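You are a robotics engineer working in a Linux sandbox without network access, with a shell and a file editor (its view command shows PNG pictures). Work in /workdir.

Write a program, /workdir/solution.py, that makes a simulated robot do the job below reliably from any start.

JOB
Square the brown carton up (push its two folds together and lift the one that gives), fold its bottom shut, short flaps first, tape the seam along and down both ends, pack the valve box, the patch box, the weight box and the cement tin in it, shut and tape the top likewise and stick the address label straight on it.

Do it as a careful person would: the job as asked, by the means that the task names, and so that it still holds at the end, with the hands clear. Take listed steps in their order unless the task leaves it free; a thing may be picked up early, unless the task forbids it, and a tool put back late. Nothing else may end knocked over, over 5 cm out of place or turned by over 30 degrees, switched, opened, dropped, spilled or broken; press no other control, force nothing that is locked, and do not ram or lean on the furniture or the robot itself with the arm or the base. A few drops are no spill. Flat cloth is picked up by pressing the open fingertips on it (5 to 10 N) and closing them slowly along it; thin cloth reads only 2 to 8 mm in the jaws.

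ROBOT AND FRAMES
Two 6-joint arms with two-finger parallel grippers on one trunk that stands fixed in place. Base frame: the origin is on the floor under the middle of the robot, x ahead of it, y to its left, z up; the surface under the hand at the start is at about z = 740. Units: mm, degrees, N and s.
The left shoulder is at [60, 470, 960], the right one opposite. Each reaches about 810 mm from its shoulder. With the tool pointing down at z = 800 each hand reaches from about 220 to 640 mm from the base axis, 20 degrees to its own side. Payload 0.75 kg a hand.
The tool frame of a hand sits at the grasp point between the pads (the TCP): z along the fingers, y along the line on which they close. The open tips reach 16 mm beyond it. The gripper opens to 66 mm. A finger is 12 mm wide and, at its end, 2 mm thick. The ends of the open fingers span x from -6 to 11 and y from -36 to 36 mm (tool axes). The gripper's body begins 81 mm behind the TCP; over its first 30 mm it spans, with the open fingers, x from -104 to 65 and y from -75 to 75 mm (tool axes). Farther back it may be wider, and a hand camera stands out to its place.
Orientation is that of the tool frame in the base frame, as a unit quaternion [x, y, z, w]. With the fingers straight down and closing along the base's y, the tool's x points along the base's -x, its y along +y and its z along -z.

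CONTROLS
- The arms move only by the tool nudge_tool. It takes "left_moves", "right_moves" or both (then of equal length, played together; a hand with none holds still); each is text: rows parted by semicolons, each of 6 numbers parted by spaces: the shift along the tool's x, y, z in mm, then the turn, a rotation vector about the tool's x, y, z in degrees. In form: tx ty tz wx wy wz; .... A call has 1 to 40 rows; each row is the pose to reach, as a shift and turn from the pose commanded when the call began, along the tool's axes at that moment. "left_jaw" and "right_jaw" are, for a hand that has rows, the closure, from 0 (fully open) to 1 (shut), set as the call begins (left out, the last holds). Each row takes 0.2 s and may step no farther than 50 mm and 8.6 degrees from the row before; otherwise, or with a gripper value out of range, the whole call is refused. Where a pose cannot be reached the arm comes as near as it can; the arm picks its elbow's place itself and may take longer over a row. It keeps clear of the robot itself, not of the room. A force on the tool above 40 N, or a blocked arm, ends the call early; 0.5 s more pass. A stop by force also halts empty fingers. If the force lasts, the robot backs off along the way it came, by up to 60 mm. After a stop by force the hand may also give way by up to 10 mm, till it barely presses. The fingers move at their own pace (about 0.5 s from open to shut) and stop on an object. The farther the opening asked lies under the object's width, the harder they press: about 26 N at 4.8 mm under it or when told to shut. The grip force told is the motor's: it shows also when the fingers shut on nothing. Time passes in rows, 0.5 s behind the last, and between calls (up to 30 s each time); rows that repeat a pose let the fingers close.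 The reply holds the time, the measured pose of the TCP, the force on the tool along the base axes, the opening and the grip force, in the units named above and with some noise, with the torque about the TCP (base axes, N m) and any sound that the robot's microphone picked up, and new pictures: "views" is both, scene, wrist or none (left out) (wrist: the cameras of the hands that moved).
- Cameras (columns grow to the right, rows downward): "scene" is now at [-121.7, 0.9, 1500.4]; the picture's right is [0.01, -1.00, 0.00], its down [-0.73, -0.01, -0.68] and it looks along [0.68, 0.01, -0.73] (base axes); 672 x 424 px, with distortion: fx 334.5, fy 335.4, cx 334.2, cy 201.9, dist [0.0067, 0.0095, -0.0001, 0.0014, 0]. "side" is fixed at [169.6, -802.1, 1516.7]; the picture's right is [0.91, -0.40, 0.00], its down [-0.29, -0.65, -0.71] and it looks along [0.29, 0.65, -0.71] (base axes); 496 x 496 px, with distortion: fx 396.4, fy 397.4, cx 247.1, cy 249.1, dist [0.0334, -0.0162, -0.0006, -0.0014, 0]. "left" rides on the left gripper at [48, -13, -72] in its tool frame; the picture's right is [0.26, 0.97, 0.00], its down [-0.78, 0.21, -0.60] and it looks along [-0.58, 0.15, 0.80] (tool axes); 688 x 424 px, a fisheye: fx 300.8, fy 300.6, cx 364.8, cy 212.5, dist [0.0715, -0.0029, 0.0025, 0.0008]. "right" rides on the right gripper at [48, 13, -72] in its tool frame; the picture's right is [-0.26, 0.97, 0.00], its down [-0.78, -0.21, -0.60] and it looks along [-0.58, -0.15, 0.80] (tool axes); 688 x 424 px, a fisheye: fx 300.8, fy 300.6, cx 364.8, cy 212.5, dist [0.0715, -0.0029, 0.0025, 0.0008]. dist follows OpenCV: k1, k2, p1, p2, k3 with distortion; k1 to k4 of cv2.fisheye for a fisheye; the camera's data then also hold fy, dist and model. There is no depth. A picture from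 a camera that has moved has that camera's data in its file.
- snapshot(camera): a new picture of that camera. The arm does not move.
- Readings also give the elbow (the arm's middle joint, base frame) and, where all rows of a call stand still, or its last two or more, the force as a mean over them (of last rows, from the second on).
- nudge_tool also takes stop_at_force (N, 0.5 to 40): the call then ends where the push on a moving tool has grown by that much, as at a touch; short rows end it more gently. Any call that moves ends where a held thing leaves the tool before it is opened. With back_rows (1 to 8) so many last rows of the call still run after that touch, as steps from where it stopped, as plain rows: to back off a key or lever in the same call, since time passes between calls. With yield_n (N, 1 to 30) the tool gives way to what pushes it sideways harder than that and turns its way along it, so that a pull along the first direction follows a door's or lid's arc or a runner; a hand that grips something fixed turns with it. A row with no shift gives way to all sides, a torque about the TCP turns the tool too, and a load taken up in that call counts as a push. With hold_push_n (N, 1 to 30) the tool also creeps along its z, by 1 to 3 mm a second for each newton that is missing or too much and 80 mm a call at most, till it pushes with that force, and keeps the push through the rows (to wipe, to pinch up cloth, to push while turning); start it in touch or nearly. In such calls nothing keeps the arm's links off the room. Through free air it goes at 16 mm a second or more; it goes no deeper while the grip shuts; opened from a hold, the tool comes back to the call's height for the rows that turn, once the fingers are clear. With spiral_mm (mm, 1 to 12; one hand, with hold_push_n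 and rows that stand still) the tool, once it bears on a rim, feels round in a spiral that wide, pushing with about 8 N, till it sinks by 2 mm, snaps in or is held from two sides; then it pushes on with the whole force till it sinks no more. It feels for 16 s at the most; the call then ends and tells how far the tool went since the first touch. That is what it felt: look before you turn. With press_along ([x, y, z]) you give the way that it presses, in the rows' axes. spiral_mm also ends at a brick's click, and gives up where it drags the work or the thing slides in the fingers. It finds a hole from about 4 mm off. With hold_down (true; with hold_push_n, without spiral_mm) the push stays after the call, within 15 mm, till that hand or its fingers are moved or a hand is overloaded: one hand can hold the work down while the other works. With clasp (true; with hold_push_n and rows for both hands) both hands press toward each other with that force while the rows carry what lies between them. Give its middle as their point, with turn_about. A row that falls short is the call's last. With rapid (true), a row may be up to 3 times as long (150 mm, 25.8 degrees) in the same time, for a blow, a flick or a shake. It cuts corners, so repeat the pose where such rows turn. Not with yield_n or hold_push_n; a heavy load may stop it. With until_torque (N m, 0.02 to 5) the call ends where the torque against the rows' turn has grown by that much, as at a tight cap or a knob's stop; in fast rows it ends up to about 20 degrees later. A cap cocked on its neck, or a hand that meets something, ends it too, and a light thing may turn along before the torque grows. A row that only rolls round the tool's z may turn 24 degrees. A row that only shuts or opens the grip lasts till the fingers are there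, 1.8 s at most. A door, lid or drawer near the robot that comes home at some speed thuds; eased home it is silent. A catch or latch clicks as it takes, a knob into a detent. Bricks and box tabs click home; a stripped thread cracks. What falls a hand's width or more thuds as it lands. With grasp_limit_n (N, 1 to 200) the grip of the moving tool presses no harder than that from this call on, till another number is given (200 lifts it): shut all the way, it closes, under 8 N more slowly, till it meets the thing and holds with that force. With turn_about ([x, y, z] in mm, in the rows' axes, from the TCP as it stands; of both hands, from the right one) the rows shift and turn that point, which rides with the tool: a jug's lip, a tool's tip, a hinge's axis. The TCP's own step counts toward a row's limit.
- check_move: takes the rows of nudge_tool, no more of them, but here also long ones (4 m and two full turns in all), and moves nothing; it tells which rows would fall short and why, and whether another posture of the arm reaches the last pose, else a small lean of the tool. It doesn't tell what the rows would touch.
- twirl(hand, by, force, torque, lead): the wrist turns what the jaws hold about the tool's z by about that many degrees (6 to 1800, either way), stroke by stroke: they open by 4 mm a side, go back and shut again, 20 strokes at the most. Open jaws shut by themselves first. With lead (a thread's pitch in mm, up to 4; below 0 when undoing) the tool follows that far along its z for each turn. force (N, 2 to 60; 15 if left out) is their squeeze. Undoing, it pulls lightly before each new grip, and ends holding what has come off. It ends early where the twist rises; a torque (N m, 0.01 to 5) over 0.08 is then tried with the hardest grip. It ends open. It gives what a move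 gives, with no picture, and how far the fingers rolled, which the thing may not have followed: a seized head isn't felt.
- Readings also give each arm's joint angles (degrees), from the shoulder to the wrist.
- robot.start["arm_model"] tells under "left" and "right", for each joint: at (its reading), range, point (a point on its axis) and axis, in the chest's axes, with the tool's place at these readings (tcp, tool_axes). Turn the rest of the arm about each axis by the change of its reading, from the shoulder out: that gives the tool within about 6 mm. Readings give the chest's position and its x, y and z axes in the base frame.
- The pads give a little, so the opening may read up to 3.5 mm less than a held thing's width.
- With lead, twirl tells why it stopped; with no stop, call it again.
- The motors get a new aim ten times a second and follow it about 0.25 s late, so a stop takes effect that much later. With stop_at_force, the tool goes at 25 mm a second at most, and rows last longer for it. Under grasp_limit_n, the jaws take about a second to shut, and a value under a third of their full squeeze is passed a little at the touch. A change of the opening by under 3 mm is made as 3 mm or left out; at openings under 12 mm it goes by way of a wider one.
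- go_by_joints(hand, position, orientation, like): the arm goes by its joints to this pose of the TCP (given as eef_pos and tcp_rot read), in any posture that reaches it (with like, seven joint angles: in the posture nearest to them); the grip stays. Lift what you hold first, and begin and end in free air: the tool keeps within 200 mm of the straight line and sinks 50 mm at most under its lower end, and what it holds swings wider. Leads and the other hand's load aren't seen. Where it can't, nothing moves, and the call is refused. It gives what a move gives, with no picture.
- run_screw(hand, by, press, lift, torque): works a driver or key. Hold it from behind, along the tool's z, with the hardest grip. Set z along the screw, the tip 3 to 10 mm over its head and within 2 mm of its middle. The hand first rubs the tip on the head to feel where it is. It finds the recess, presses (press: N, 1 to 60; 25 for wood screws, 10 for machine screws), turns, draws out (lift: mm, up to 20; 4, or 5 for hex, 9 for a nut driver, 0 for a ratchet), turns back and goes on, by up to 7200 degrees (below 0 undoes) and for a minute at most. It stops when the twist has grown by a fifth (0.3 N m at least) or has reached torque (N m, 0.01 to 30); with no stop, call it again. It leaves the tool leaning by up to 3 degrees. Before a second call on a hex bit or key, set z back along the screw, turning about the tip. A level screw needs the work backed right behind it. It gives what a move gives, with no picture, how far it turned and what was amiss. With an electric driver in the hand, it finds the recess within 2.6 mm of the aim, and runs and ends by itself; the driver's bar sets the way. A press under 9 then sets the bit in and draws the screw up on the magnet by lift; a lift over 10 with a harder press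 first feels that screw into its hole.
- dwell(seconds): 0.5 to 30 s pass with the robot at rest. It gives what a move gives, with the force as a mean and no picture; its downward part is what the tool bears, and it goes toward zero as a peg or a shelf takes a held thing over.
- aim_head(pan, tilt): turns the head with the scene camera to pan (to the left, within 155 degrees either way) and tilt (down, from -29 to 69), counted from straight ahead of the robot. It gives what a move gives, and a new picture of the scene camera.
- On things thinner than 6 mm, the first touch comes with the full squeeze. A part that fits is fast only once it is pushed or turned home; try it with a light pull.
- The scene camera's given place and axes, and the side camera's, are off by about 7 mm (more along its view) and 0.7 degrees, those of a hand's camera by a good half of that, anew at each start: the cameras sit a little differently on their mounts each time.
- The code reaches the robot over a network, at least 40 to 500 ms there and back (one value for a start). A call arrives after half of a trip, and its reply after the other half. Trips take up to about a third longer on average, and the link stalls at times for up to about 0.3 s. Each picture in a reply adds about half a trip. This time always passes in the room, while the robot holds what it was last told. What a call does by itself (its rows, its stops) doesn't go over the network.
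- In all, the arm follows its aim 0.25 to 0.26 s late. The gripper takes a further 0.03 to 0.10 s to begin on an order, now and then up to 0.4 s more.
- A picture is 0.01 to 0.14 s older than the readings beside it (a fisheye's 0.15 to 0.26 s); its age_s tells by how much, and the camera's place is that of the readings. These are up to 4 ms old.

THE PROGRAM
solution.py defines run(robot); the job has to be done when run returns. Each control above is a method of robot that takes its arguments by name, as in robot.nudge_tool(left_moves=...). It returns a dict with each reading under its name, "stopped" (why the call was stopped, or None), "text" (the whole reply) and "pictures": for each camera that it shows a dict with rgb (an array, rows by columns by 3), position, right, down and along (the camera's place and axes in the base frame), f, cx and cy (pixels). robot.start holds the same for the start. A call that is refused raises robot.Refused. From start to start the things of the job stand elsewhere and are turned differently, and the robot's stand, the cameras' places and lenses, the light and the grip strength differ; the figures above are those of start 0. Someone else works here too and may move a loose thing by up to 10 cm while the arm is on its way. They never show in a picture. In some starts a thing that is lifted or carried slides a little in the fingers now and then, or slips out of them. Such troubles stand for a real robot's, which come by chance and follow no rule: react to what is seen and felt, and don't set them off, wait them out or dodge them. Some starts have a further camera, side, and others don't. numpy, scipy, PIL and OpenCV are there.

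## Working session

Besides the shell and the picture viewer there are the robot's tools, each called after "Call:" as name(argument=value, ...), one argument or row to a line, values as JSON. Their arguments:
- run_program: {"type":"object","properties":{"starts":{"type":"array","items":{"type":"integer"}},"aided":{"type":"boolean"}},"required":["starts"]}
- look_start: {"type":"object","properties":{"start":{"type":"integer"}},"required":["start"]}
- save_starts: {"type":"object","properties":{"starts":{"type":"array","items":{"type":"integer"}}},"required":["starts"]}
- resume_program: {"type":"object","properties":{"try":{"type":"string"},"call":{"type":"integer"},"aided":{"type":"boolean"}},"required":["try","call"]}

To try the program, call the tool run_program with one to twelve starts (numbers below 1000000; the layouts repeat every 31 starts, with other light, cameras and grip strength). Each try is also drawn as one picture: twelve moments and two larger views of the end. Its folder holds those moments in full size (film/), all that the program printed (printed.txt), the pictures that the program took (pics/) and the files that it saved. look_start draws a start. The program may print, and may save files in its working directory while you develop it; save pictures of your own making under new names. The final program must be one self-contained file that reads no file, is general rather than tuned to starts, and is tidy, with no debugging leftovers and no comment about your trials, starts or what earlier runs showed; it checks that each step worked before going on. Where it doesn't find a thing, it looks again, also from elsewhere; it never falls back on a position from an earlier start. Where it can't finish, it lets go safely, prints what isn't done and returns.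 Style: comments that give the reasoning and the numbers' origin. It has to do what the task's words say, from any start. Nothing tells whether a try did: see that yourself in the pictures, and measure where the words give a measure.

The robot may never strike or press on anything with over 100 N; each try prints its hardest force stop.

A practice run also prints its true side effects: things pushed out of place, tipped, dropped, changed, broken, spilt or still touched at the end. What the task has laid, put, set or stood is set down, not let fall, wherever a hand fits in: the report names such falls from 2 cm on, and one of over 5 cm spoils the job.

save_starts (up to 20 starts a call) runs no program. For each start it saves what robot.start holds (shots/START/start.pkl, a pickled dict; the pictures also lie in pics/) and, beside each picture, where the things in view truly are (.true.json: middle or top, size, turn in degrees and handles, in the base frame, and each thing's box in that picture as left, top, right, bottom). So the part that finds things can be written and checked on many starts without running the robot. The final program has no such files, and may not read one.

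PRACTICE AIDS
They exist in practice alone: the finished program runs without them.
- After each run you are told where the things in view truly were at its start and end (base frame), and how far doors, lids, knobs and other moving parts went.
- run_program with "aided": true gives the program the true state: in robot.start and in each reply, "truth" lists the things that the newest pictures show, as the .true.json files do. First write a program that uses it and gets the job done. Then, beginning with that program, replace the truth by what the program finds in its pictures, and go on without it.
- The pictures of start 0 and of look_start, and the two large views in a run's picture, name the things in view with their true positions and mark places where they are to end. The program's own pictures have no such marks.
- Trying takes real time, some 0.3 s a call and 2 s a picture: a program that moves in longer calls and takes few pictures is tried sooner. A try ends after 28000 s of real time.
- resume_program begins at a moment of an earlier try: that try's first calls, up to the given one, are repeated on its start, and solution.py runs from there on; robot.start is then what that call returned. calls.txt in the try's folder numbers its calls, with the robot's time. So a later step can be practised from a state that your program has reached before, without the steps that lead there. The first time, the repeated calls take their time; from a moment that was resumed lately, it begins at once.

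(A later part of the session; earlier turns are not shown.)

```bash
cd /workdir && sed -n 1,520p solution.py
```

```text
import contextlib
import functools
import heapq
import itertools
import math
import re

import cv2
import numpy as np
from scipy import ndimage
from scipy.optimize import least_squares
from scipy.spatial.transform import Rotation

L, R = "left", "right"
X, Y, Z = np.eye(3)
TABLE = 740.0


class Trouble(Exception):
    """A step did not do what it should."""


# ---------------------------------------------------------------- geometry (mm, degrees, 4 x 4 poses)

def vec(*a):
    return np.array(a, float)


def norm(v):
    return float(np.linalg.norm(v))


def unit(v):
    return np.asarray(v, float) / norm(v)


def sin(deg):
    return math.sin(math.radians(deg))


def cos(deg):
    return math.cos(math.radians(deg))


def wrap(a, period=360.0):
    return (a + period / 2) % period - period / 2


def rot(axis, deg):
    x, y, z = unit(axis)
    c, s = cos(deg), sin(deg)
    k = 1 - c
    return np.array([[c + x * x * k, x * y * k - z * s, x * z * k + y * s],
                     [x * y * k + z * s, c + y * y * k, y * z * k - x * s],
                     [x * z * k - y * s, y * z * k + x * s, c + z * z * k]])


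def rotv(v):
    return rot(v, norm(v)) if norm(v) > 1e-9 else np.eye(3)


def logr(m):
    return np.degrees(Rotation.from_matrix(m).as_rotvec())


def pose(p=(0, 0, 0), r=None):
    t = np.eye(4)
    t[:3, 3] = p
    if r is not None:
        t[:3, :3] = r
    return t


def level(x, y, yaw, z=TABLE):
    return pose((x, y, z), rot(Z, yaw))


def yaw_of(t):
    return math.degrees(math.atan2(t[1, 0], t[0, 0]))


def inv(t):
    return pose(-t[:3, :3].T @ t[:3, 3], t[:3, :3].T)


def at(t, p):
    return np.asarray(p, float) @ t[:3, :3].T + t[:3, 3]


def shifted(t, d):
    return pose(t[:3, 3] + d, t[:3, :3])


def backed(t, mm):
    """The tool drawn back along its own axis."""
    return shifted(t, -mm * t[:3, 2])


def axes(z, y=None, x=None):
    """The turn whose z is given and whose y (or x) lies as near to the given one as it can."""
    z = unit(z)
    y = np.cross(z, x) if y is None else y
    y = unit(y - z * np.dot(y, z))
    return np.column_stack([np.cross(y, z), y, z])


def lean(deg, way):
    """Straight down, leant by deg toward the level direction way."""
    return -Z * cos(deg) + unit(way) * sin(deg)


def blend(a, b, s):
    return pose(a[:3, 3] * (1 - s) + b[:3, 3] * s, a[:3, :3] @ rotv(s * logr(a[:3, :3].T @ b[:3, :3])))


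def gap(a, b):
    turn = math.degrees(math.acos(min(1.0, max(-1.0, (np.sum(a[:3, :3] * b[:3, :3]) - 1) / 2))))
    return norm(a[:3, 3] - b[:3, 3]), turn


def between(a, b, mm=30, deg=6):
    """Poses after a up to b, in steps no longer than mm and deg."""
    d, r = gap(a, b)
    n = max(1, math.ceil(max(d / mm, r / deg) - 1e-6))
    return [blend(a, b, (k + 1) / n) for k in range(n)]


def chain(poses, mm=30, deg=6):
    return [poses[0]] + [t for a, b in zip(poses, poses[1:]) for t in between(a, b, mm, deg)]


def grid(*ranges):
    return np.array(list(itertools.product(*ranges)), float)


def block(xs, ys, zs):
    return grid(xs, ys, zs)


def ring(x, y, radius, heights, n=16):
    return np.array([(x + radius * cos(360 * k / n), y + radius * sin(360 * k / n), z) for z in heights for k in range(n)])


# ---------------------------------------------------------------- the arm
# Link lengths and joint ranges are those of robot.start["arm_model"]; the third of its seven joints is fixed.

SHOULDER = {L: vec(60, 470, 960), R: vec(60, -470, 960)}
MIRROR = {L: -1.0, R: 1.0}
STAND_EDGE, STAND_TOP = 186.0, 835.0    # of the platform that both arms are bolted to
UPPER_ARM, FOREARM, WRIST = vec(59.55, 0, 300), 300.0, 199.7
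Q_LO, Q_HI = vec(-175, -104, 2, -175, -105, -175), vec(175, 70, 178, 175, 126, 175)
BENT = 38.0     # an elbow angle that is safely short of straight, which is 11
# What each joint's reading lacks of its true angle; the calibration fills this in.
ZERO = {L: np.zeros(6), R: np.zeros(6)}


def links(hand, q):
    """Elbow, wrist and tool pose."""
    m = MIRROR[hand]
    r2 = rot(Z, m * q[0]) @ rot(Y, q[1])
    r3 = r2 @ rot(Y, q[2])
    elbow = SHOULDER[hand] + r2 @ UPPER_ARM
    wrist = elbow + r3[:, 2] * FOREARM
    r6 = r3 @ rot(Z, m * q[3]) @ rot(Y, q[4]) @ rot(Z, m * q[5])
    return elbow, wrist, pose(wrist + r6[:, 2] * WRIST, r6)


def fk(hand, q):
    return links(hand, q)[2]


def slack_of_joints(hand, q):
    """Degrees left to the nearest end of a joint's range. A nearly straight elbow counts as an end too: the joints'
    friction then reads as a force along the arm, at 30 degrees as enough for a force stop."""
    return min(np.min(q - Q_LO - ZERO[hand]), np.min(Q_HI + ZERO[hand] - q), (q[2] - 24) / 2)


def postures(hand, t):
    """The sets of joint angles (elbow up, wrist bent either way) that put the tool at t."""
    m = MIRROR[hand]
    w = t[:3, 3] - WRIST * t[:3, 2] - SHOULDER[hand]
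    upper = norm(UPPER_ARM)
    c = (w @ w - upper ** 2 - FOREARM ** 2) / (2 * upper * FOREARM)
    if abs(c) > 1:
        return []
    bend, knee = math.acos(c), math.atan2(UPPER_ARM[0], UPPER_ARM[2])
    q1 = math.degrees(math.atan2(w[1], w[0]))
    q2 = math.degrees(math.atan2(math.hypot(w[0], w[1]), w[2]) - knee
                      - math.atan2(FOREARM * math.sin(bend), upper + FOREARM * math.cos(bend)))
    q3 = math.degrees(bend + knee)
    r = (rot(Z, q1) @ rot(Y, q2 + q3)).T @ t[:3, :3]
    found = []
    for s in (1, -1):
        q5 = s * math.degrees(math.acos(min(1.0, max(-1.0, r[2, 2]))))
        q4 = math.degrees(math.atan2(s * r[1, 2], s * r[0, 2]))
        q6 = math.degrees(math.atan2(s * r[2, 1], -s * r[2, 0]))
        found.append(vec(m * q1, q2, q3, m * q4, q5, m * q6))
    return [q for q in found if slack_of_joints(hand, q) > -4]


def wrist_motor(hand, q):
    """The middle of the motor that stands out to one side of the wrist."""
    return at(fk(hand, np.r_[q[:5], 0]), (-50, 0, 45 - WRIST))


def slack_of_posture(hand, q):
    """Also counts a nearly straight wrist, where small turns of the tool swing the forearm's roll about, and the
    mm between the wrist's motor and the robot's own stand."""
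    x, _, z = wrist_motor(hand, q)
    return min(slack_of_joints(hand, q), abs(q[4]) - 6, max(x - STAND_EDGE, z - STAND_TOP) - 32)


def ik(hand, t, near):
    return min(postures(hand, t), key=lambda q: np.abs(q - near)[3:].sum(), default=None)


def follow(hand, poses, q):
    """Joint angles along the poses from q on, or None where the arm would have to jump."""
    path = []
    for t in poses:
        before, q = q, ik(hand, t, q)
        if q is None or np.abs(q - before).max() > 45:
            return None
        path.append(q)
    return path


def ways(hand, poses, bend=None):
    """(joint slack, first joint angles) for each posture that carries through all the poses. bend: the wrist's sign."""
    poses = chain(poses, 50, 8)
    paths = filter(None, (follow(hand, poses, q) for q in postures(hand, poses[0]) if bend is None or bend * q[4] > 0))
    return [(min(slack_of_posture(hand, q) for q in path), path[0]) for path in paths]


def ease(hand, poses, bend=None):
    """The joint slack of the best way through the poses; below 0, there is none."""
    return max((slack for slack, _ in ways(hand, poses, bend)), default=-99.0)


# ---------------------------------------------------------------- pictures

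# Colours are taken as (log R/G, log G/B, mean log): the first two hardly change with light and shade.
# The bench's wood is at this place when grey is at (0, 0); each camera's colour cast is reckoned from it.
WOOD = vec(0.20, 0.31)


class View:
    """One picture with its camera's model."""

    def __init__(self, picture):
        self.rgb = picture["rgb"]
        u, _, vt = np.linalg.svd(np.column_stack([picture["right"], picture["down"], picture["along"]]))
        self.pose = pose(picture["position"], u @ vt)
        self.f = vec(picture["f"], picture.get("fy", picture["f"]))
        self.c = vec(picture["cx"], picture["cy"])
        self.k = np.array(picture.get("dist", np.zeros(5)), float)
        self.fisheye = picture.get("model") == "fisheye"
        r, g, b = np.moveaxis(np.log(self.rgb.astype(np.float32) + 4), 2, 0)
        self.tone = np.dstack([r - g, g - b, (r + g + b) / 3])

    @property
    def eye(self):
        return self.pose[:3, 3]

    def _bend(self, a):
        k = self.k
        return a * (1 + k[0] * a ** 2 + k[1] * a ** 4 + k[2] * a ** 6 + k[3] * a ** 8)

    def _warp(self, x, y):
        k = self.k
        r2 = np.minimum(x * x + y * y, 4.0)
        g = 1 + r2 * (k[0] + r2 * (k[1] + r2 * k[4]))
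        return (x * g + 2 * k[2] * x * y + k[3] * (r2 + 2 * x * x),
                y * g + k[2] * (r2 + 2 * y * y) + 2 * k[3] * x * y)

    def pixel(self, points):
        x, y, z = np.moveaxis(at(inv(self.pose), points), -1, 0)
        if self.fisheye:
            r = np.hypot(x, y) + 1e-9
            g = self._bend(np.minimum(np.arctan2(r, z), 1.7)) / r
            u, v = x * g, y * g
        else:
            z = np.maximum(z, 1.0)
            u, v = self._warp(x / z, y / z)
        return np.stack([u, v], -1) * self.f + self.c

    def ray(self, pixels):
        u, v = np.moveaxis((np.asarray(pixels, float) - self.c) / self.f, -1, 0)
        if self.fisheye:
            a = r = np.hypot(u, v) + 1e-9
            for _ in range(12):
                a = a - 0.8 * (self._bend(a) - r)
            d = np.stack([u / r * np.sin(a), v / r * np.sin(a), np.cos(a)], -1)
        else:
            x, y = u, v
            for _ in range(8):
                a, b = self._warp(x, y)
                x, y = x + u - a, y + v - b
            d = np.stack([x, y, np.ones_like(x)], -1)
            d /= np.linalg.norm(d, axis=-1, keepdims=True)
        return d @ self.pose[:3, :3].T

    def at_height(self, pixels, z):
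        d = self.ray(pixels)
        return self.eye + d * ((z - self.eye[2]) / np.minimum(d[..., 2], -1e-3))[..., None]

    def holds(self, pixels, margin=2):
        return np.all((pixels > margin) & (pixels < vec(*self.rgb.shape[1::-1]) - 1 - margin), -1)

    def read(self, pixels, image=None):
        image = self.tone if image is None else image
        rows = pixels.reshape(-1, pixels.shape[-2], 2).astype(np.float32)
        values = cv2.remap(image, rows[..., 0], rows[..., 1], cv2.INTER_LINEAR, borderMode=cv2.BORDER_REPLICATE)
        return values.reshape(pixels.shape[:-1] + image.shape[2:])


def colour_cast(views):
    """What a camera adds to the tones, from the warm part of what it shows of the bench."""
    bench = grid(range(310, 620, 6), range(-700, 330, 6), [TABLE])
    tones = np.vstack([v.read(p[v.holds(p)]) for v in views for p in [v.pixel(bench)] if v.holds(p).any()])
    wood = tones[tones[:, :2].sum(1) > 0.25]
    return (np.median(wood, 0) - vec(*WOOD, 0)).astype(np.float32)


def colour_mask(view, name):
    """Bounds between the printed colours and the wood, which lie 0.3 or more apart in tone."""
    u, v, light = np.moveaxis(cv2.GaussianBlur(view.tone, (0, 0), 0.6), 2, 0)
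    # Deep shade is grainy, so a stronger colour is asked for there.
    shade = np.maximum(0, -1.2 - light)
    return {"green": (u < -0.15 - 0.3 * shade) & (v > -0.02 + 0.1 * shade),
            "blue": (u < -0.08) & (v < -0.2 - 0.3 * shade),
            "red": (u > 0.36) & (v < 0.02 + 0.45 * u - 0.1 * u * u),
            "yellow": (v > 0.62) & (u < 0.04 + 0.25 * v) & (u > -0.1),
            "white": (light > 0.1) & (u < 0.13) & (u > -0.2) & (v < 0.16) & (v > -0.2),
            "print": (light > 0.1) & (u < np.where(light > 0.25, 0.36, 0.13)) & (u > -0.2) & (v < 0.16) & (v > -0.2),
            "wood": (np.abs(u - WOOD[0]) < 0.12) & (np.abs(v - WOOD[1]) < 0.17) & (light > -1.1)}[name]


def disc(size):
    return cv2.getStructuringElement(cv2.MORPH_ELLIPSE, (int(size) | 1,) * 2)


def blobs(view, name, with_print=0, least=0):
    """Outlines (pixels) of the patches that have more than least pixels of a colour. White that touches one and
    reaches no farther than with_print pixels from it is print, and belongs to it."""
    coloured = colour_mask(view, name).astype(np.uint8)
    coloured &= cv2.morphologyEx(coloured, cv2.MORPH_OPEN, np.ones((2, 2), np.uint8))
    mask = coloured
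    if with_print:
        away = cv2.distanceTransform(1 - coloured, cv2.DIST_L2, 3)
        whites, count = ndimage.label(colour_mask(view, "print"))
        index = np.arange(count + 1)
        belongs = (ndimage.minimum(away, whites, index) < 4.5) & (ndimage.maximum(away, whites, index) < with_print) & (index > 0)
        mask = coloured | belongs[whites]
    count, groups = cv2.connectedComponents(cv2.dilate(mask, disc(5 if view.fisheye else 3)))
    groups *= mask
    sizes, colour = (np.bincount(groups[pixels > 0], minlength=count) for pixels in (mask, coloured))
    found = [np.argwhere(groups == k)[:, ::-1] for k in np.flatnonzero((sizes > 25) & (colour > least))]
    return [cv2.convexHull(p.astype(np.int32))[:, 0].astype(float) for p in found]


def fit_outline(view, outline, shape, guesses, spread):
    """Fits a convex shape to a patch: in each of 24 directions both must reach equally far.

    shape(x) gives the shape's corners. Returns x and the mean miss in mm."""
    rays = view.ray(outline)
    frame = axes(rays.mean(0), view.pose[:3, 1])
    compass = ring(0, 0, 1, [0], 24)[:, :2].T

    def reach(directions):
        p = directions @ frame
        return (p[:, :2] / p[:, 2:] @ compass).max(0)

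    # Blur takes about a pixel off a patch of colour.
    seen = reach(rays) + 1.25 / view.f[0]
    far = norm(shape(guesses[0]).mean(0) - view.eye)
    blur = max(1.0, 0.6 * far / view.f[0])

    def fit(x0):
        def misses(x):
            return np.r_[far * (reach(shape(x) - view.eye) - seen), (x - x0) / spread]
        result = least_squares(misses, x0, loss="soft_l1", f_scale=blur, max_nfev=30)
        return result.x, float(np.abs(result.fun[:24]).mean())

    return min((fit(np.array(x0, float)) for x0 in guesses), key=lambda f: f[1])


# ---------------------------------------------------------------- models of flat panels, fitted by their edges

def dots(lines, counts):
    """Points spread along lines (n x 2 x 3), and the lines' directions there."""
    which = np.repeat(np.arange(len(lines)), counts)
    share = np.concatenate([(np.arange(n) + 1.0) / (n + 1) for n in counts])[:, None]
    run = (lines[:, 1] - lines[:, 0])[which]
    return lines[which, 0] + share * run, run / np.linalg.norm(run, axis=1, keepdims=True)


def dot_counts(lines, step):
    return np.maximum(2, np.linalg.norm(lines[:, 1] - lines[:, 0], axis=1) // step).astype(int)


def unhidden(eye, points, panels):
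    """Which points no panel (a parallelogram of four corners) hides. A panel doesn't hide what lies on it."""
    free = np.ones(len(points), bool)
    sight = points - eye
    far = np.linalg.norm(sight, axis=1)
    for corner, a, _, b in panels:
        frame = np.linalg.inv(np.column_stack([a - corner, b - corner, unit(np.cross(a - corner, b - corner))]))
        e, d = frame @ (eye - corner), sight @ frame.T
        s = -e[2] / np.where(np.abs(d[:, 2]) < 1e-9, 1e-9, d[:, 2])
        hit = e[:2] + s[:, None] * d[:, :2]
        free &= ~((s > 0) & ((1 - s) * far > 6) & np.all((hit > 0) & (hit < 1), 1))
    return free


# Card against wood differs little in hue and card against card not at all, so hue counts double and light counts.
EDGE_WEIGHTS = np.float32([2.5, 1.5, 1.0])


def is_robot(tones):
    """The arms are dark and grey."""
    return (tones[..., 2] < -0.35) & (tones[..., 0] + tones[..., 1] < 0.2)


def across(view, points, along):
    pixels = view.pixel(points)
    d = view.pixel(points + along) - pixels
    d /= np.linalg.norm(d, axis=1, keepdims=True) + 1e-9
    return pixels, d, d[:, ::-1] * (-1, 1)


def edge_marks(view, pixels, tangent, normal, span):
    """Across each point: where the tone changes fastest (pixels off), and how much each such place counts."""
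    steps = np.arange(-span - 3, span + 3.1)
    spots = (pixels[:, None, None] + steps[None, :, None, None] * normal[:, None, None]
             + vec(-2, -1, 0, 1, 2)[None, None, :, None] * tangent[:, None, None])
    tones = view.read(spots.reshape(len(pixels), -1, 2)).reshape(len(pixels), len(steps), 5, 3).mean(2)
    slope = np.linalg.norm(ndimage.gaussian_filter1d(tones, 0.8, 1, order=1) * EDGE_WEIGHTS, axis=2)
    before, here, after = slope[:, 2:-4], slope[:, 3:-3], slope[:, 4:-2]
    peak = (here >= before) & (here > after)
    offsets = steps[3:-3] + np.clip((after - before) / (2 * (2 * here - before - after) + 1e-6), -0.5, 0.5)
    hidden = is_robot(tones[:, :-6]) & is_robot(tones[:, 6:])
    return offsets, peak * ~hidden * here ** 2 / (here ** 2 + 0.06 ** 2), ~hidden[:, span]


def fit_edges(views, model, x0, spread, spans=(8, 4, 2)):
    """Moves a model onto the edges in the pictures. model(x) gives its lines and its panels.

    Every edge near a model point pulls, in a window that narrows, so that wood grain and print are outvoted.
    Returns x and how well the visible points lie on edges (0 to 1)."""
    x0, spread = np.array(x0, float), np.array(spread, float)
    x, counts, support = x0.copy(), dot_counts(model(x0)[0], 7), 0.0
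    for span in spans:
        lines, panels = model(x)
        points, along = dots(lines, counts)
        moved = [dots(model(x + 0.1 * e)[0], counts)[0] for e in np.eye(len(x))]
        slopes, offsets, weights = [], [], []
        for view in views:
            pixels, tangent, normal = across(view, points, along)
            use = np.flatnonzero(unhidden(view.eye, points, panels) & view.holds(pixels, 4))
            if len(use):
                off, weight, free = edge_marks(view, pixels[use], tangent[use], normal[use], span)
                slope = np.column_stack([np.sum((view.pixel(m) - pixels) * normal, 1) / 0.1 for m in moved])
                slopes.append(slope[use][free])
                offsets.append(off[free])
                weights.append(weight[free])
        if sum(map(len, slopes)) < 15:
            return x, 0.0
        slopes, offsets, weights = np.vstack(slopes), np.vstack(offsets), np.vstack(weights)
        step = np.zeros(len(x))
        for width in np.geomspace(span / 2, max(0.8, span / 5), 10):
            pull = weights * np.exp(-0.5 * ((offsets - (slopes @ step)[:, None]) / width) ** 2)
            share = pull / (pull.sum(1, keepdims=True) + 0.25)
            # Neighbouring points see the same edge, so four of them count as one against the first guess.
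            firm, aim = share.sum(1) / (4 * width ** 2), (share * offsets).sum(1) / (4 * width ** 2)
            step = np.linalg.solve((slopes.T * firm) @ slopes + np.diag(spread ** -2),
                                   slopes.T @ aim + (x0 - x) / spread ** 2)
        x, support = x + step, float(pull.max(1).mean())
    return x, support


def edge_maps(view):
    """For eight directions, how strong an edge runs that way near each pixel; and how rough the picture is there."""
    tone = cv2.GaussianBlur(view.tone, (0, 0), 1.0) * EDGE_WEIGHTS
    gx, gy = cv2.Sobel(tone, -1, 1, 0) / 8, cv2.Sobel(tone, -1, 0, 1) / 8
    maps = []
    for k in range(8):
        c, s = cos(22.5 * k), sin(22.5 * k)
        net = np.linalg.norm(c * gx + s * gy, axis=2) - np.linalg.norm(c * gy - s * gx, axis=2)
        net = np.maximum(net, 0) ** 2
        maps.append(cv2.GaussianBlur(net / (net + 0.05 ** 2), (0, 0), 1.2))
    rough = cv2.GaussianBlur(np.hypot(gx[..., 2], gy[..., 2]), (0, 0), 1.5)
    warm = view.tone[..., 0] + view.tone[..., 1]
    rough = np.where(is_robot(view.tone), 0.5, np.maximum(rough / (rough + 0.015), warm < 0.2))
    return np.array(maps), rough


def search_edges(view, model, x0, reach, turn, keep=3):
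    """The best rough places (x, y and yaw, the first three of x) of a plain brown model: edges on its lines,
    and no texture on its panels."""
    maps, rough = edge_maps(view)
    limit = np.array(rough.shape[::-1]) - 1
    shifts = grid(np.arange(-reach[0], reach[0] + 1, 6), np.arange(-reach[1], reach[1] + 1, 6), [0])
    found = []
    for yaw in np.arange(-turn, turn + 1, 3):
        x = np.array(x0, float)
        x[2] += yaw
        lines, panels = model(x)
        points, along = dots(lines, dot_counts(lines, 22))
        use = unhidden(view.eye, points, panels)
        normal = across(view, points[use], along[use])[2]
        way = np.round(np.degrees(np.arctan2(normal[:, 1], normal[:, 0])) / 22.5).astype(int) % 8
        inner = np.array([c + i * (a - c) + j * (b - c) for c, a, _, b in panels for i in (0.15, 0.5, 0.85) for j in (0.2, 0.8)])
        inner = inner[unhidden(view.eye, inner, panels)]
        u, v = np.moveaxis(np.clip(view.pixel(shifts[:, None] + np.vstack([points[use], inner])) + 0.5, 0, limit).astype(int), 2, 0)
        n = len(way)
        score = maps[way, v[:, :n], u[:, :n]].mean(1) - 0.6 * rough[v[:, n:], u[:, n:]].mean(1)
        for k in np.argsort(-score)[:20]:
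            found.append((score[k], np.r_[x[:2] + shifts[k, :2], x[2:]]))
    best = []
```

```bash
cd /workdir && sed -n 521,1000p solution.py
```

```text
    for _, x in sorted(found, key=lambda f: -f[0]):
        if len(best) < keep and all(norm((x - other)[:3] * (1, 1, 2)) > 13 for other in best):
            best.append(x)
    return best


def locate(view, model, guesses, reach, turn, spread):
    """Searches round each guess and fits the model. Returns x and its support."""
    fits = [fit_edges([view], model, x, spread, (5, 3)) for guess in guesses for x in search_edges(view, model, guess, reach, turn)]
    return max((fit_edges([view], model, x, spread, (4, 2, 2)) for x, _ in sorted(fits, key=lambda f: -f[1])[:2]), key=lambda f: f[1])


# ---------------------------------------------------------------- self-calibration
# The wrists' readings are off by degrees and the cameras sit a little askew. Both stay so for the whole job,
# so they are found once: the rays to a feature that two pictures share have to meet.

# Hand poses for it (x, y off the middle, z, lean ahead, lean inward, roll), varied so that every joint turns.
# The bench lies to the right, so the middle is at y = -60.
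SURVEY = ((330, 330, 960, 0.0, 0.0, -60), (450, 340, 930, 0.6, 0.1, 0), (460, 200, 1000, 0.5, 0.9, 60),
          (300, 170, 930, 0.1, 0.7, -50), (380, 150, 1010, 0.0, 0.3, 40), (500, 280, 980, 0.9, 0.4, -40),
          (300, 360, 900, 0.3, 0.7, 70), (400, 260, 900, -0.1, 0.0, 10))
# Most features lie on the picture board. The head's pan and tilt bring it into each part of its picture, which tells
# a shift of the camera from a turn. The last pair is kept for the work.
HEAD_SURVEY = ((26, 30), (-42, 30), (-8, 16), (-8, 52))
# Unknowns, with the spreads that the robot's description gives: joints and camera mount of each arm, head camera.
ARM_SPREAD = [0.7] * 3 + [4.0] * 3 + [4.0] * 3 + [0.3] * 3
SPREAD = np.array(ARM_SPREAD + ARM_SPREAD + [6.0] * 3 + [0.6] * 3)
FIRST = {L: 0, R: 12, "scene": 24}


def survey_pose(hand, k):
    x, y, z, ahead, inward, roll = SURVEY[k]
    m = MIRROR[hand]
    return pose((x, -m * y - 60, z), axes(vec(ahead, m * inward, -1), Y) @ rot(Z, m * roll))


def true_camera(errors, name, given, q):
    e = errors[FIRST[name]:]
    if name == "scene":
        return given @ pose(e[:3], rotv(e[3:6]))
    return fk(name, q + e[:6]) @ inv(fk(name, q)) @ given @ pose(e[6:9], rotv(e[9:12]))


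def shared_features(views):
    """For features seen in two pictures: the pictures' numbers and the rays in the cameras' axes."""
    sift = cv2.SIFT_create(1500, contrastThreshold=0.02)
    found = []
    for view in views:
        points, words = sift.detectAndCompute(cv2.cvtColor(view.rgb, cv2.COLOR_RGB2GRAY), None)
        found.append((view.ray([p.pt for p in points]) @ view.pose[:3, :3], words))
    shared = []
    for i, j in itertools.combinations(range(len(views)), 2):
        pairs = [a for a, b in cv2.BFMatcher().knnMatch(found[i][1], found[j][1], k=2) if a.distance < 0.75 * b.distance]
        a, b = found[i][0][[p.queryIdx for p in pairs]], found[j][0][[p.trainIdx for p in pairs]]
        # A feature that stays put in the picture is on the hand itself.
        keep = (a[:, 2] > 0.3) & (b[:, 2] > 0.3) & (np.linalg.norm(a - b, axis=1) > 0.01)
        a, b = a[keep], b[keep]
        if len(a) >= 15:
            agree = cv2.findEssentialMat(a[:, :2] / a[:, 2:], b[:, :2] / b[:, 2:], np.eye(3), cv2.RANSAC, 0.999, 0.004)[1]
            keep = [] if agree is None else np.flatnonzero(agree.ravel())
            if len(keep) >= 12:
                shared += [(i, j, a[k], b[k]) for k in keep[::1 + len(keep) // 80]]
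    if len(shared) < 500:
        raise Trouble("too few features to calibrate by")
    return [np.array(column) for column in zip(*shared)]


def calibrate(shots):
    """shots: (camera, view as given, joint readings). Returns the errors and the median miss in pixels."""
    first, second, rays_a, rays_b = shared_features([view for _, view, _ in shots])

    def misses(errors):
        c = np.array([true_camera(errors, name, view.pose, q) for name, view, q in shots])
        a = np.einsum("nij,nj->ni", c[first, :3, :3], rays_a)
        b = np.einsum("nij,nj->ni", c[second, :3, :3], rays_b)
        base = c[second, :3, 3] - c[first, :3, 3]
        na, nb = np.cross(base, a), np.cross(base, b)
        return 300 * np.sum(na * b, 1) / np.sqrt(np.sum(na * na + nb * nb, 1))

    errors = np.zeros(len(SPREAD))
    # False matches count for less and less.
    for scale, bound in ((8.0, np.arcsinh), (4.0, np.tanh), (1.0, np.tanh)):
        errors = least_squares(lambda e: np.r_[scale * bound(misses(e) / scale), 0.7 * e / SPREAD], errors, max_nfev=20).x
    return errors, float(np.median(np.abs(misses(errors))))


# ---------------------------------------------------------------- the robot

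OPEN = 66.0
TIP = 16.0      # the fingertips reach this far beyond the TCP
# The hand cameras' nominal places; only used to aim them.
CAMERA = {hand: pose((48, 13 * m, -72), axes((-0.58, -0.15 * m, 0.80), vec(-0.78, -0.21 * m, -0.60))) for hand, m in MIRROR.items()}


def tips(point, along, mount):
    """The tool pose with its fingertips at point, its fingers along a direction and its wide mount toward another."""
    r = axes(along, x=-np.asarray(mount, float))
    return pose(np.asarray(point, float) - TIP * r[:, 2], r)


def eye_at(hand, eye, target, down):
    """The tool pose whose camera is at eye and has target 17 degrees above its axis, well clear of the fingers."""
    return pose(eye, axes(np.subtract(target, eye), np.asarray(down, float)) @ rot(X, -17)) @ inv(CAMERA[hand])


def softness(hand, q):
    """Per joint: how far it sags, and by how much friction holds it back (degrees, fitted to readings of free moves)."""
    elbow, wrist, tool = links(hand, q)
    shoulder, out = SHOULDER[hand], rot(Z, MIRROR[hand] * q[0])[:, 0]
    masses = (elbow + wrist) / 2 + wrist + 110 * tool[:3, 2]
    on_shoulder = ((shoulder + elbow) / 2 + masses - 3 * shoulder) @ out / 1000
    on_elbow = (masses - 2 * elbow) @ out / 1000
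    return vec(0, 1.55 * on_shoulder, 0.7 * on_elbow, 0, 0, 0), vec(0.2, 0.62 + 0.5 * abs(on_shoulder), 0.46, 0.3, 0.3, 0.3)


class Arm:
    """aim is the true pose that is wanted; told is what the controller got, with sag, friction and errors allowed for."""

    def __init__(self, hand):
        self.hand = hand
        self.side, self.bias = np.zeros(6), np.zeros(6)
        self.jaw, self.load, self.load_width, self.adrift = OPEN, None, 0.0, True
        self.q = self.pose = self.read = self.aim = self.told = self.force = self.width = None

    def take(self, reply):
        h = self.hand
        self.read = pose(reply[h + "_eef_pos"], Rotation.from_quat(reply[h + "_tcp_rot"]).as_matrix())
        self.q = np.delete(np.array(reply[h + "_joint angles"], float), 2) + ZERO[h]
        self.pose = fk(h, self.q)
        self.force, self.width = np.array(reply[h + "_ft_force"], float), reply[h + "_grip_width"]

    def carry(self, balls):
        """Notes that the jaws hold something. balls: its shape in the tool's frame."""
        self.load, self.load_width = balls, self.width

    def lag(self, way):
        """By how many mm the hand trails its aim in that direction; the arm gives 0.4 to 2 mm for each newton."""
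        return (self.aim - self.pose)[:3, 3] @ unit(way)

    def halt(self):
        """The controller's aim is now near where the hand has got to; only a joint move makes it known exactly again."""
        self.aim, self.told, self.bias, self.adrift = self.pose.copy(), self.read.copy(), np.zeros(6), True

    def aimed_joints(self):
        q = ik(self.hand, self.aim, self.q)
        return self.q if q is None else q

    def order(self, q, before):
        """The joint readings to ask for, so that the arm gets from before to q."""
        self.side = np.clip(self.side + (q - before) / 0.15, -1, 1)
        self.bias = self.bias * np.exp(-np.abs(q - before).max() / 40)
        sag, friction = softness(self.hand, q)
        return q - ZERO[self.hand] - sag + self.side * friction + self.bias


class Bot:
    def __init__(self, robot):
        self.robot = robot
        self.arm = {hand: Arm(hand) for hand in (L, R)}
        self.errors = np.zeros(len(SPREAD))
        self.casts = {}
        self.reply, self.heard = None, []
        self.take(robot.start)
        for arm in self.arm.values():
            arm.halt()

    def take(self, reply):
        self.reply = reply
        self.heard += re.findall(r"\w+", " ".join(re.findall(r"heard:(.*)", reply.get("text", ""))))
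        for arm in self.arm.values():
            if arm.hand + "_eef_pos" in reply:
                arm.take(reply)
            # After any stop the controller holds both arms where they are.
            if reply.get("stopped"):
                arm.halt()

    def call(self, control, **arguments):
        try:
            self.take(getattr(self.robot, control)(**arguments))
        except self.robot.Refused as refusal:
            raise Trouble(f"{control} was refused: {refusal}") from None
        stopped = str(self.reply.get("stopped") or "")
        for hand, arm in self.arm.items():
            if arm.load is not None and (arm.width < arm.load_width - 12 or f"{hand} hand): the held thing left" in stopped):
                arm.load = None
                raise Trouble(f"the {hand} hand has lost what it held")
        if stopped:
            raise Trouble(f"a move was {stopped}")
        # A row that falls short shifts the controller's aim. By a few mm, that does no harm till the next joint move.
        for hand, words in re.findall(r"(left|right) hand out of reach(.*)", self.reply.get("text", "")) * (control == "nudge_tool"):
            self.arm[hand].adrift = True
            if max(map(float, re.findall(r"([\d.]+) (?:mm|degrees)", words)), default=99) > 6:
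                self.arm[hand].halt()
                raise Trouble(f"the {hand} arm fell short")

    def jump(self, hand, q):
        """Goes by the joints: the only way to bend the wrist the other way."""
        arm = self.arm[hand]
        order = arm.order(q, arm.q)
        told = fk(hand, order)
        self.call("go_by_joints", hand=hand, position=told[:3, 3].tolist(), like=np.insert(order, 2, 0).tolist(),
                  orientation=Rotation.from_matrix(told[:3, :3]).as_quat().tolist())
        arm.aim, arm.told, arm.adrift = fk(hand, q), told, False

    def send(self, paths, jaws=None, rest=0, **options):
        """Plays the hands' poses together, one a row, and then rests for some rows. jaws: openings in mm."""
        count = max(map(len, paths.values())) + rest
        paths = {hand: (list(path) + [path[-1]] * count)[:count] for hand, path in paths.items()}
        orders = {}
        for hand, path in paths.items():
            arm = self.arm[hand]
            first = arm.aimed_joints()
            joints = follow(hand, path, first)
            if joints is None:
                raise Trouble(f"the {hand} arm can't reach {path[-1][:3, 3].round()}")
            orders[hand] = [arm.told] + [fk(hand, arm.order(q, before)) for before, q in zip([first] + joints, joints)]
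        for hand, opening in (jaws or {}).items():
            self.arm[hand].jaw = opening
            options[hand + "_jaw"] = float(np.clip(1 - opening / OPEN, 0, 1))
        rows = []
        for k in range(count):
            parts = max(len(between(order[k], order[k + 1], 49, 8.4)) for order in orders.values())
            rows += [(k, {hand: blend(order[k], order[k + 1], (i + 1) / parts) for hand, order in orders.items()}) for i in range(parts)]
        for begin in range(0, len(rows), 40):
            batch = rows[begin:begin + 40]
            for hand in paths:
                arm = self.arm[hand]
                steps = [inv(arm.told) @ row[hand] for _, row in batch]
                options[hand + "_moves"] = ";".join(" ".join(f"{v:.3f}" for v in (*t[:3, 3], *logr(t[:3, :3]))) for t in steps)
                arm.told, arm.aim = batch[-1][1][hand], paths[hand][batch[-1][0]]
            self.call("nudge_tool", **options)

    def move(self, goals, mm=30, deg=6, **options):
        """Straight lines to a pose, or through a list of them; the hands pass their corners together."""
        goals = {hand: [self.arm[hand].aim] + (goal if isinstance(goal, list) else [goal]) for hand, goal in goals.items()}
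        paths = {hand: [] for hand in goals}
        for k in range(1, max(map(len, goals.values()))):
            legs = {hand: (goal[min(k, len(goal)) - 1], goal[min(k, len(goal) - 1)]) for hand, goal in goals.items()}
            count = max(len(between(a, b, mm, deg)) for a, b in legs.values())
            for hand, (a, b) in legs.items():
                paths[hand] += [blend(a, b, (i + 1) / count) for i in range(count)]
        self.send(paths, **options)

    def shift(self, shifts, **options):
        self.move({hand: shifted(self.arm[hand].aim, d) for hand, d in shifts.items()}, **options)

    def settle(self, *hands):
        """Makes up for what friction has left. Only for hands in free air: in touch it would press."""
        for hand in hands:
            arm = self.arm[hand]
            if gap(arm.aim, arm.pose)[0] > 22:
                raise Trouble(f"the {hand} hand has met something")
            miss = arm.aimed_joints() - arm.q
            off = np.abs(miss) > 0.12
            arm.bias = arm.bias + miss * (off & (miss * arm.side > 0))
            arm.side = np.where(off, np.sign(miss), arm.side)
        self.send({hand: [self.arm[hand].aim] for hand in hands}, rest=1)

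    def press(self, steps, gives, most=12):
        """Moves hands on step by step till each trails by its give, or reads 30 N: at 40 the controller would stop."""
        def bears(hand):
            arm = self.arm[hand]
            return arm.lag(steps[hand]) > (gives[hand] if norm(arm.force) < 30 else 2)

        for _ in range(most):
            steps = {hand: step for hand, step in steps.items() if not bears(hand)}
            if not steps:
                return
            self.shift(steps, mm=3)
        raise Trouble("a hand meets nothing where it should")

    def grip(self, jaws, rows=4, **options):
        self.send({hand: [self.arm[hand].aim] * rows for hand in jaws}, jaws, **options)

    def raw_view(self, camera):
        self.call("snapshot", camera=camera)
        return View(self.reply["pictures"][camera])

    def see(self, camera="scene"):
        view = self.raw_view(camera)
        view.pose = true_camera(self.errors, camera, view.pose, self.arm[camera].q - ZERO[camera] if camera in self.arm else None)
        view.tone = view.tone - self.casts[camera]
        return view

    def survey(self):
        for hand, arm in self.arm.items():
            self.jump(hand, arm.q)
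        shots = []
        for k in range(len(SURVEY)):
            self.send({hand: joint_line(hand, arm.aimed_joints(), ik(hand, survey_pose(hand, k), arm.q))
                       for hand, arm in self.arm.items()}, rest=2)
            shots += [(hand, self.raw_view(hand), arm.q) for hand, arm in self.arm.items()]
            for pan, tilt in HEAD_SURVEY * (k == 1):
                self.call("aim_head", pan=pan, tilt=tilt)
                shots.append(("scene", self.raw_view("scene"), None))
        self.errors, miss = calibrate(shots)
        if miss > 1.0:
            raise Trouble("the cameras' pictures don't agree")
        for hand, arm in self.arm.items():
            zero, aimed = self.errors[FIRST[hand]:][:6], arm.aimed_joints()
            ZERO[hand], arm.q, arm.aim = zero, arm.q + zero, fk(hand, aimed + zero)
            arm.pose = fk(hand, arm.q)
        for name, view, q in shots:
            view.pose = true_camera(self.errors, name, view.pose, q)
        self.casts = {camera: colour_cast([view for name, view, _ in shots if name == camera]) for camera in FIRST}


def joint_line(hand, a, b):
    """The tool's poses while the joints go evenly from a to b, a row apart."""
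    fine = [fk(hand, a + (b - a) * k / 12) for k in range(13)]
    count = max(1, math.ceil(12 * max(max(d / 42, r / 7.5) for d, r in map(gap, fine, fine[1:]))), math.ceil(np.abs(b - a).max() / 12))
    return [fk(hand, a + (b - a) * (k + 1) / count) for k in range(count)]


# ---------------------------------------------------------------- the things
# Sizes were measured on the things themselves. The carton's walls are 240 x 170 inside and 3.5 thick.

HALF_LONG, HALF_SHORT, FLAP = 122.0, 87.0, 85.0     # to the middle of the card
SHORT_DROP = 4.0                                    # the short flaps are hinged this much nearer the middle
ON_FLAPS, ON_BOTTOM = 187.0, 103.0                  # height of the upper long hinges, upside down and upright
FLAT_LONG, FLAT_HALF = 411.0, 136.0


def outline_of(panel):
    return [(panel[k], panel[(k + 1) % 4]) for k in range(4)]


def flat_model(x):
    """The flat carton. x: the middle of its left fold and its yaw; the carton lies toward that frame's -y."""
    frame = level(*x[:3], TABLE + 9)
    top = np.array([(-FLAT_HALF, 0, -3), (FLAT_HALF, 0, -3), (FLAT_HALF, -FLAT_LONG, 2), (-FLAT_HALF, -FLAT_LONG, 2)])
    slots = [((s * 52, -170, 3), (s * FLAT_HALF, -170, 3)) for s in (1, -1)]
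    return at(frame, np.array(outline_of(top) + slots)), at(frame, top[None])


def tube(frame, depth, skew, flaps):
    """Lines and panels of the opened carton. The frame is in the middle of one opening, with y along the seam and
    z out of the carton. flaps: how far the flaps at +y, -y, +x and -x are folded in; skew: degrees off square."""
    wide = (HALF_SHORT + 1) * vec(cos(skew), sin(skew), 0)
    long = (HALF_LONG + 1) * Y
    lines, panels = [], []
    for out, along, drop, angle in zip((long, -long, wide, -wide), (wide, wide, long, long), (SHORT_DROP, SHORT_DROP, 0, 0), flaps):
        inward = -unit(out - along * (out @ along) / (along @ along))
        hinge, foot, side = out - drop * Z, out - (depth - drop * (depth > 150)) * Z, along - 3 * unit(along)
        tip = hinge + FLAP * (Z * cos(angle) + inward * sin(angle))
        panels += [(foot - along, foot + along, hinge + along, hinge - along), (hinge - side, hinge + side, tip + side, tip - side)]
        lines += [(foot - along, foot + along)] + outline_of(panels[-1])
    lines += [(i * long + j * wide - depth * Z, i * long + j * wide) for i in (1, -1) for j in (1, -1)]
    return at(frame, np.array(lines)), at(frame, np.array(panels))


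def standing_model(height):
    """x: place and yaw, skew, and the four upper flaps."""
    return lambda x: tube(level(*x[:3], TABLE + height), height, x[3], x[4:])


def shut_model(top):
    """x: shift and turn from top, and lift."""
    return lambda x: tube(top @ level(*x), top[2, 3] - TABLE, 0, (90, 90, 90, 90))


def lying_frame(x):
    """The frame of the opening that faces the robot, for a carton on its side. x: place, yaw and skew."""
    return level(*x[:3], TABLE + 2 + HALF_SHORT * cos(x[3])) @ pose(-51 * X, rot(Y, -90))


def half_turned_model(x):
    """The taped carton on its side, its opening away from the robot. x: place and yaw of its walls' middle."""
    return tube(level(*x, TABLE + HALF_SHORT + 2) @ pose(51 * X, rot(Y, 90)), ON_BOTTOM, 0, (0, 0, 0, 0))


def lying_model(x):
    return tube(lying_frame(x), ON_FLAPS, x[3], (0, 0, 0, 0))


# The goods: length, width and height, and the colour that each is known by.
VALVE, PATCH, WEIGHT, TIN = "valve box", "patch box", "weight box", "cement tin"
SIZES = {VALVE: (85, 48, 42), PATCH: (80, 52, 32), WEIGHT: (70, 45, 34), TIN: (50, 50, 52)}
COLOUR = {VALVE: "green", PATCH: "red", WEIGHT: "blue", TIN: "yellow"}
# The tape gun lies on its side. Its frame is on the roller, x toward the nose and y toward the roll.
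GUN_MIDDLE = TABLE + 29
GUN_CENTRE = vec(-141, 47, 0)
HANDLE = block((-295, -168), (22, 44), (-17, 17))
HUB = ring(-105, 59, 37, [25], 20)
# The label lies on the feeder, x toward its heading; the peel bar sticks out beside its free end.
FEEDER_TOP = TABLE + 75
LABEL_HALF = vec(57, 38)
LABEL_SHEET = block((-57, 57), (-38, 38), [0])
LABEL_WHITE = np.vstack([LABEL_SHEET, block((-32, -24), (-50, 50), [0])])


class Good:
    """One of the goods as it lies: its length, width and height, and its frame on the bench, with x along its length."""

    def __init__(self, name, size, frame=None):
        self.name, self.size, self.frame = name, size, frame
        a, b, h = size
        self.round = name == TIN and size == SIZES[TIN]
        if name == TIN:
            self.corners = ring(0, 0, a / 2, (0, h), 20) if self.round else ring(0, h / 2, h / 2, (-a / 2, a / 2), 20)[:, (2, 0, 1)]
        else:
            self.corners = block((-a / 2, a / 2), (-b / 2, b / 2), (0, h))
        # The jaws open no wider than need be: some goods stand only 3 cm from their neighbours.
        self.opening = b + 13.0

    def moved(self, frame):
        return Good(self.name, self.size, frame)


def fit_patches(view, outlines, corners, floor, fits_here, yaws):
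    """Fits a shape, whose frame is at the height floor, to each patch. Returns (mean miss, frame), best first."""
    found = []
    for outline in outlines:
        middle = view.at_height(outline, floor + corners[:, 2].mean()).mean(0)
        if fits_here(middle) and view.holds(outline, 1).all():
            guesses = [(*(middle - rot(Z, yaw) @ corners.mean(0))[:2], yaw) for yaw in yaws]
            x, miss = fit_outline(view, outline, lambda x: at(level(*x, floor), corners), guesses, vec(99, 99, 60))
            found.append((miss, level(*x, floor)))
    return sorted(found, key=lambda f: f[0])


def find_good(view, name, fits_here):
    """(mean miss, good) for each patch of its colour and each face that it may lie on, best first.

    Where some print is missed, a wrong face fits better by up to 1.1 mm in a hand's picture and 2 mm in the head's."""
    a, b, h = SIZES[name]
    scale = view.f[0] / (view.eye[2] - TABLE - h)
    # The tin's white ends reach 50 mm from its yellow side. Lying, they mirror the bench, and 8 mm of it don't show.
    # Where two colours meet, the blur makes up to 60 square mm of a third.
    outlines = [outline for reach in ((32, 60) if name == TIN else (32,)) for outline in blobs(view, COLOUR[name], reach * scale, 80 * scale ** 2)]
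    sizes = [(a, b, h)] + ([(h - 8, a - 1, b - 1)] if name == TIN else [(a, h, b), (b, h, a)])
    return sorted(((miss, good.moved(frame)) for good in (Good(name, size) for size in sizes)
                   for miss, frame in fit_patches(view, outlines, good.corners, TABLE, fits_here, (0,) if good.round else (0, 60, 120))),
                  key=lambda f: f[0] + (f[1].size != SIZES[name]) * (1.3 if view.fisheye else 2.2))


def find_gun(view):
    """The gun's frame from its red handle and its red hub, or None."""
    outlines = blobs(view, "red")
    handles, hubs = (fit_patches(view, outlines, shape - shape.mean(0) * (1, 1, 0), GUN_MIDDLE, lambda p: p[1] < -150, yaws)
                     for shape, yaws in ((HANDLE, (-50, 0, 50)), (HUB, (0,))))
    apart = (HUB.mean(0) - HANDLE.mean(0)) * (1, 1, 0)
    pairs = [(a + b + abs(norm(hub[:3, 3] - handle[:3, 3]) - norm(apart)), handle[:3, 3], hub[:3, 3])
             for a, handle in handles for b, hub in hubs if b < 5]
    miss, handle, hub = min(pairs, key=lambda p: p[0], default=(99, None, None))
    if miss > 20:
        return None
    turn = rot(Z, math.degrees(math.atan2(*(hub - handle)[1::-1]) - math.atan2(apart[1], apart[0])))
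    return pose((handle + hub) / 2 - turn @ (HUB.mean(0) + HANDLE.mean(0)) * (0.5, 0.5, 0), turn)


def find_fallen_gun(view):
    """The gun's frame, or None. Its handle leaves four ways for it to lie, and the roll's orange tells which.
    Only the roll's outer half counts, as a plate covers the rest from one side."""
    roll, found = np.vstack([ring(-105, 59, radius, (-20, 20), 20) for radius in (30, 46)]), []
    for miss, handle in fit_patches(view, blobs(view, "red"), HANDLE - HANDLE.mean(0), GUN_MIDDLE, lambda p: p[1] < -50, (0, 60, 120)):
        for turn in (np.eye(3), rot(X, 180), rot(Y, 180), rot(Z, 180)) if miss < 5 else ():
            gun = handle @ pose(r=turn) @ pose(-HANDLE.mean(0))
            pixels = view.pixel(at(gun, roll[roll[:, 1] > 65]))
            found.append((np.mean(view.holds(pixels) & (view.read(pixels)[:, :2].sum(1) > WOOD.sum() + 0.15)), gun))
    orange, gun = max(found, key=lambda f: f[0], default=(0, None))
    return gun if orange > 0.6 else None


def find_gun_anyhow(view):
    gun = find_gun(view)
    return find_fallen_gun(view) if gun is None else gun


def looks_shut(view, top):
    """A shut end is evenly lit (its log brightness spreads by 0.02 to 0.06), while an open one is not (0.2 or more)."""
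    return view.read(view.pixel(at(top, grid((-65, -45, 45, 65), range(-90, 91, 20), [0]))))[:, 2].std() < 0.14


def tape_marks(view, top, spots):
    """By how much the tape's orange (0.1 to 0.3 on top, 0.5 to 1 on the walls) shows at each spot of the seam."""
    points = at(top, spots[:, None] + grid((-52, -42, 42, 52, -9, 9), [0], [0]))
    pixels = view.pixel(points)
    tones, free = view.read(pixels), unhidden(view.eye, at(top, spots), tube(top, ON_BOTTOM, 0, (90,) * 4)[1])
    warmth = tones[..., :2].sum(2)
```

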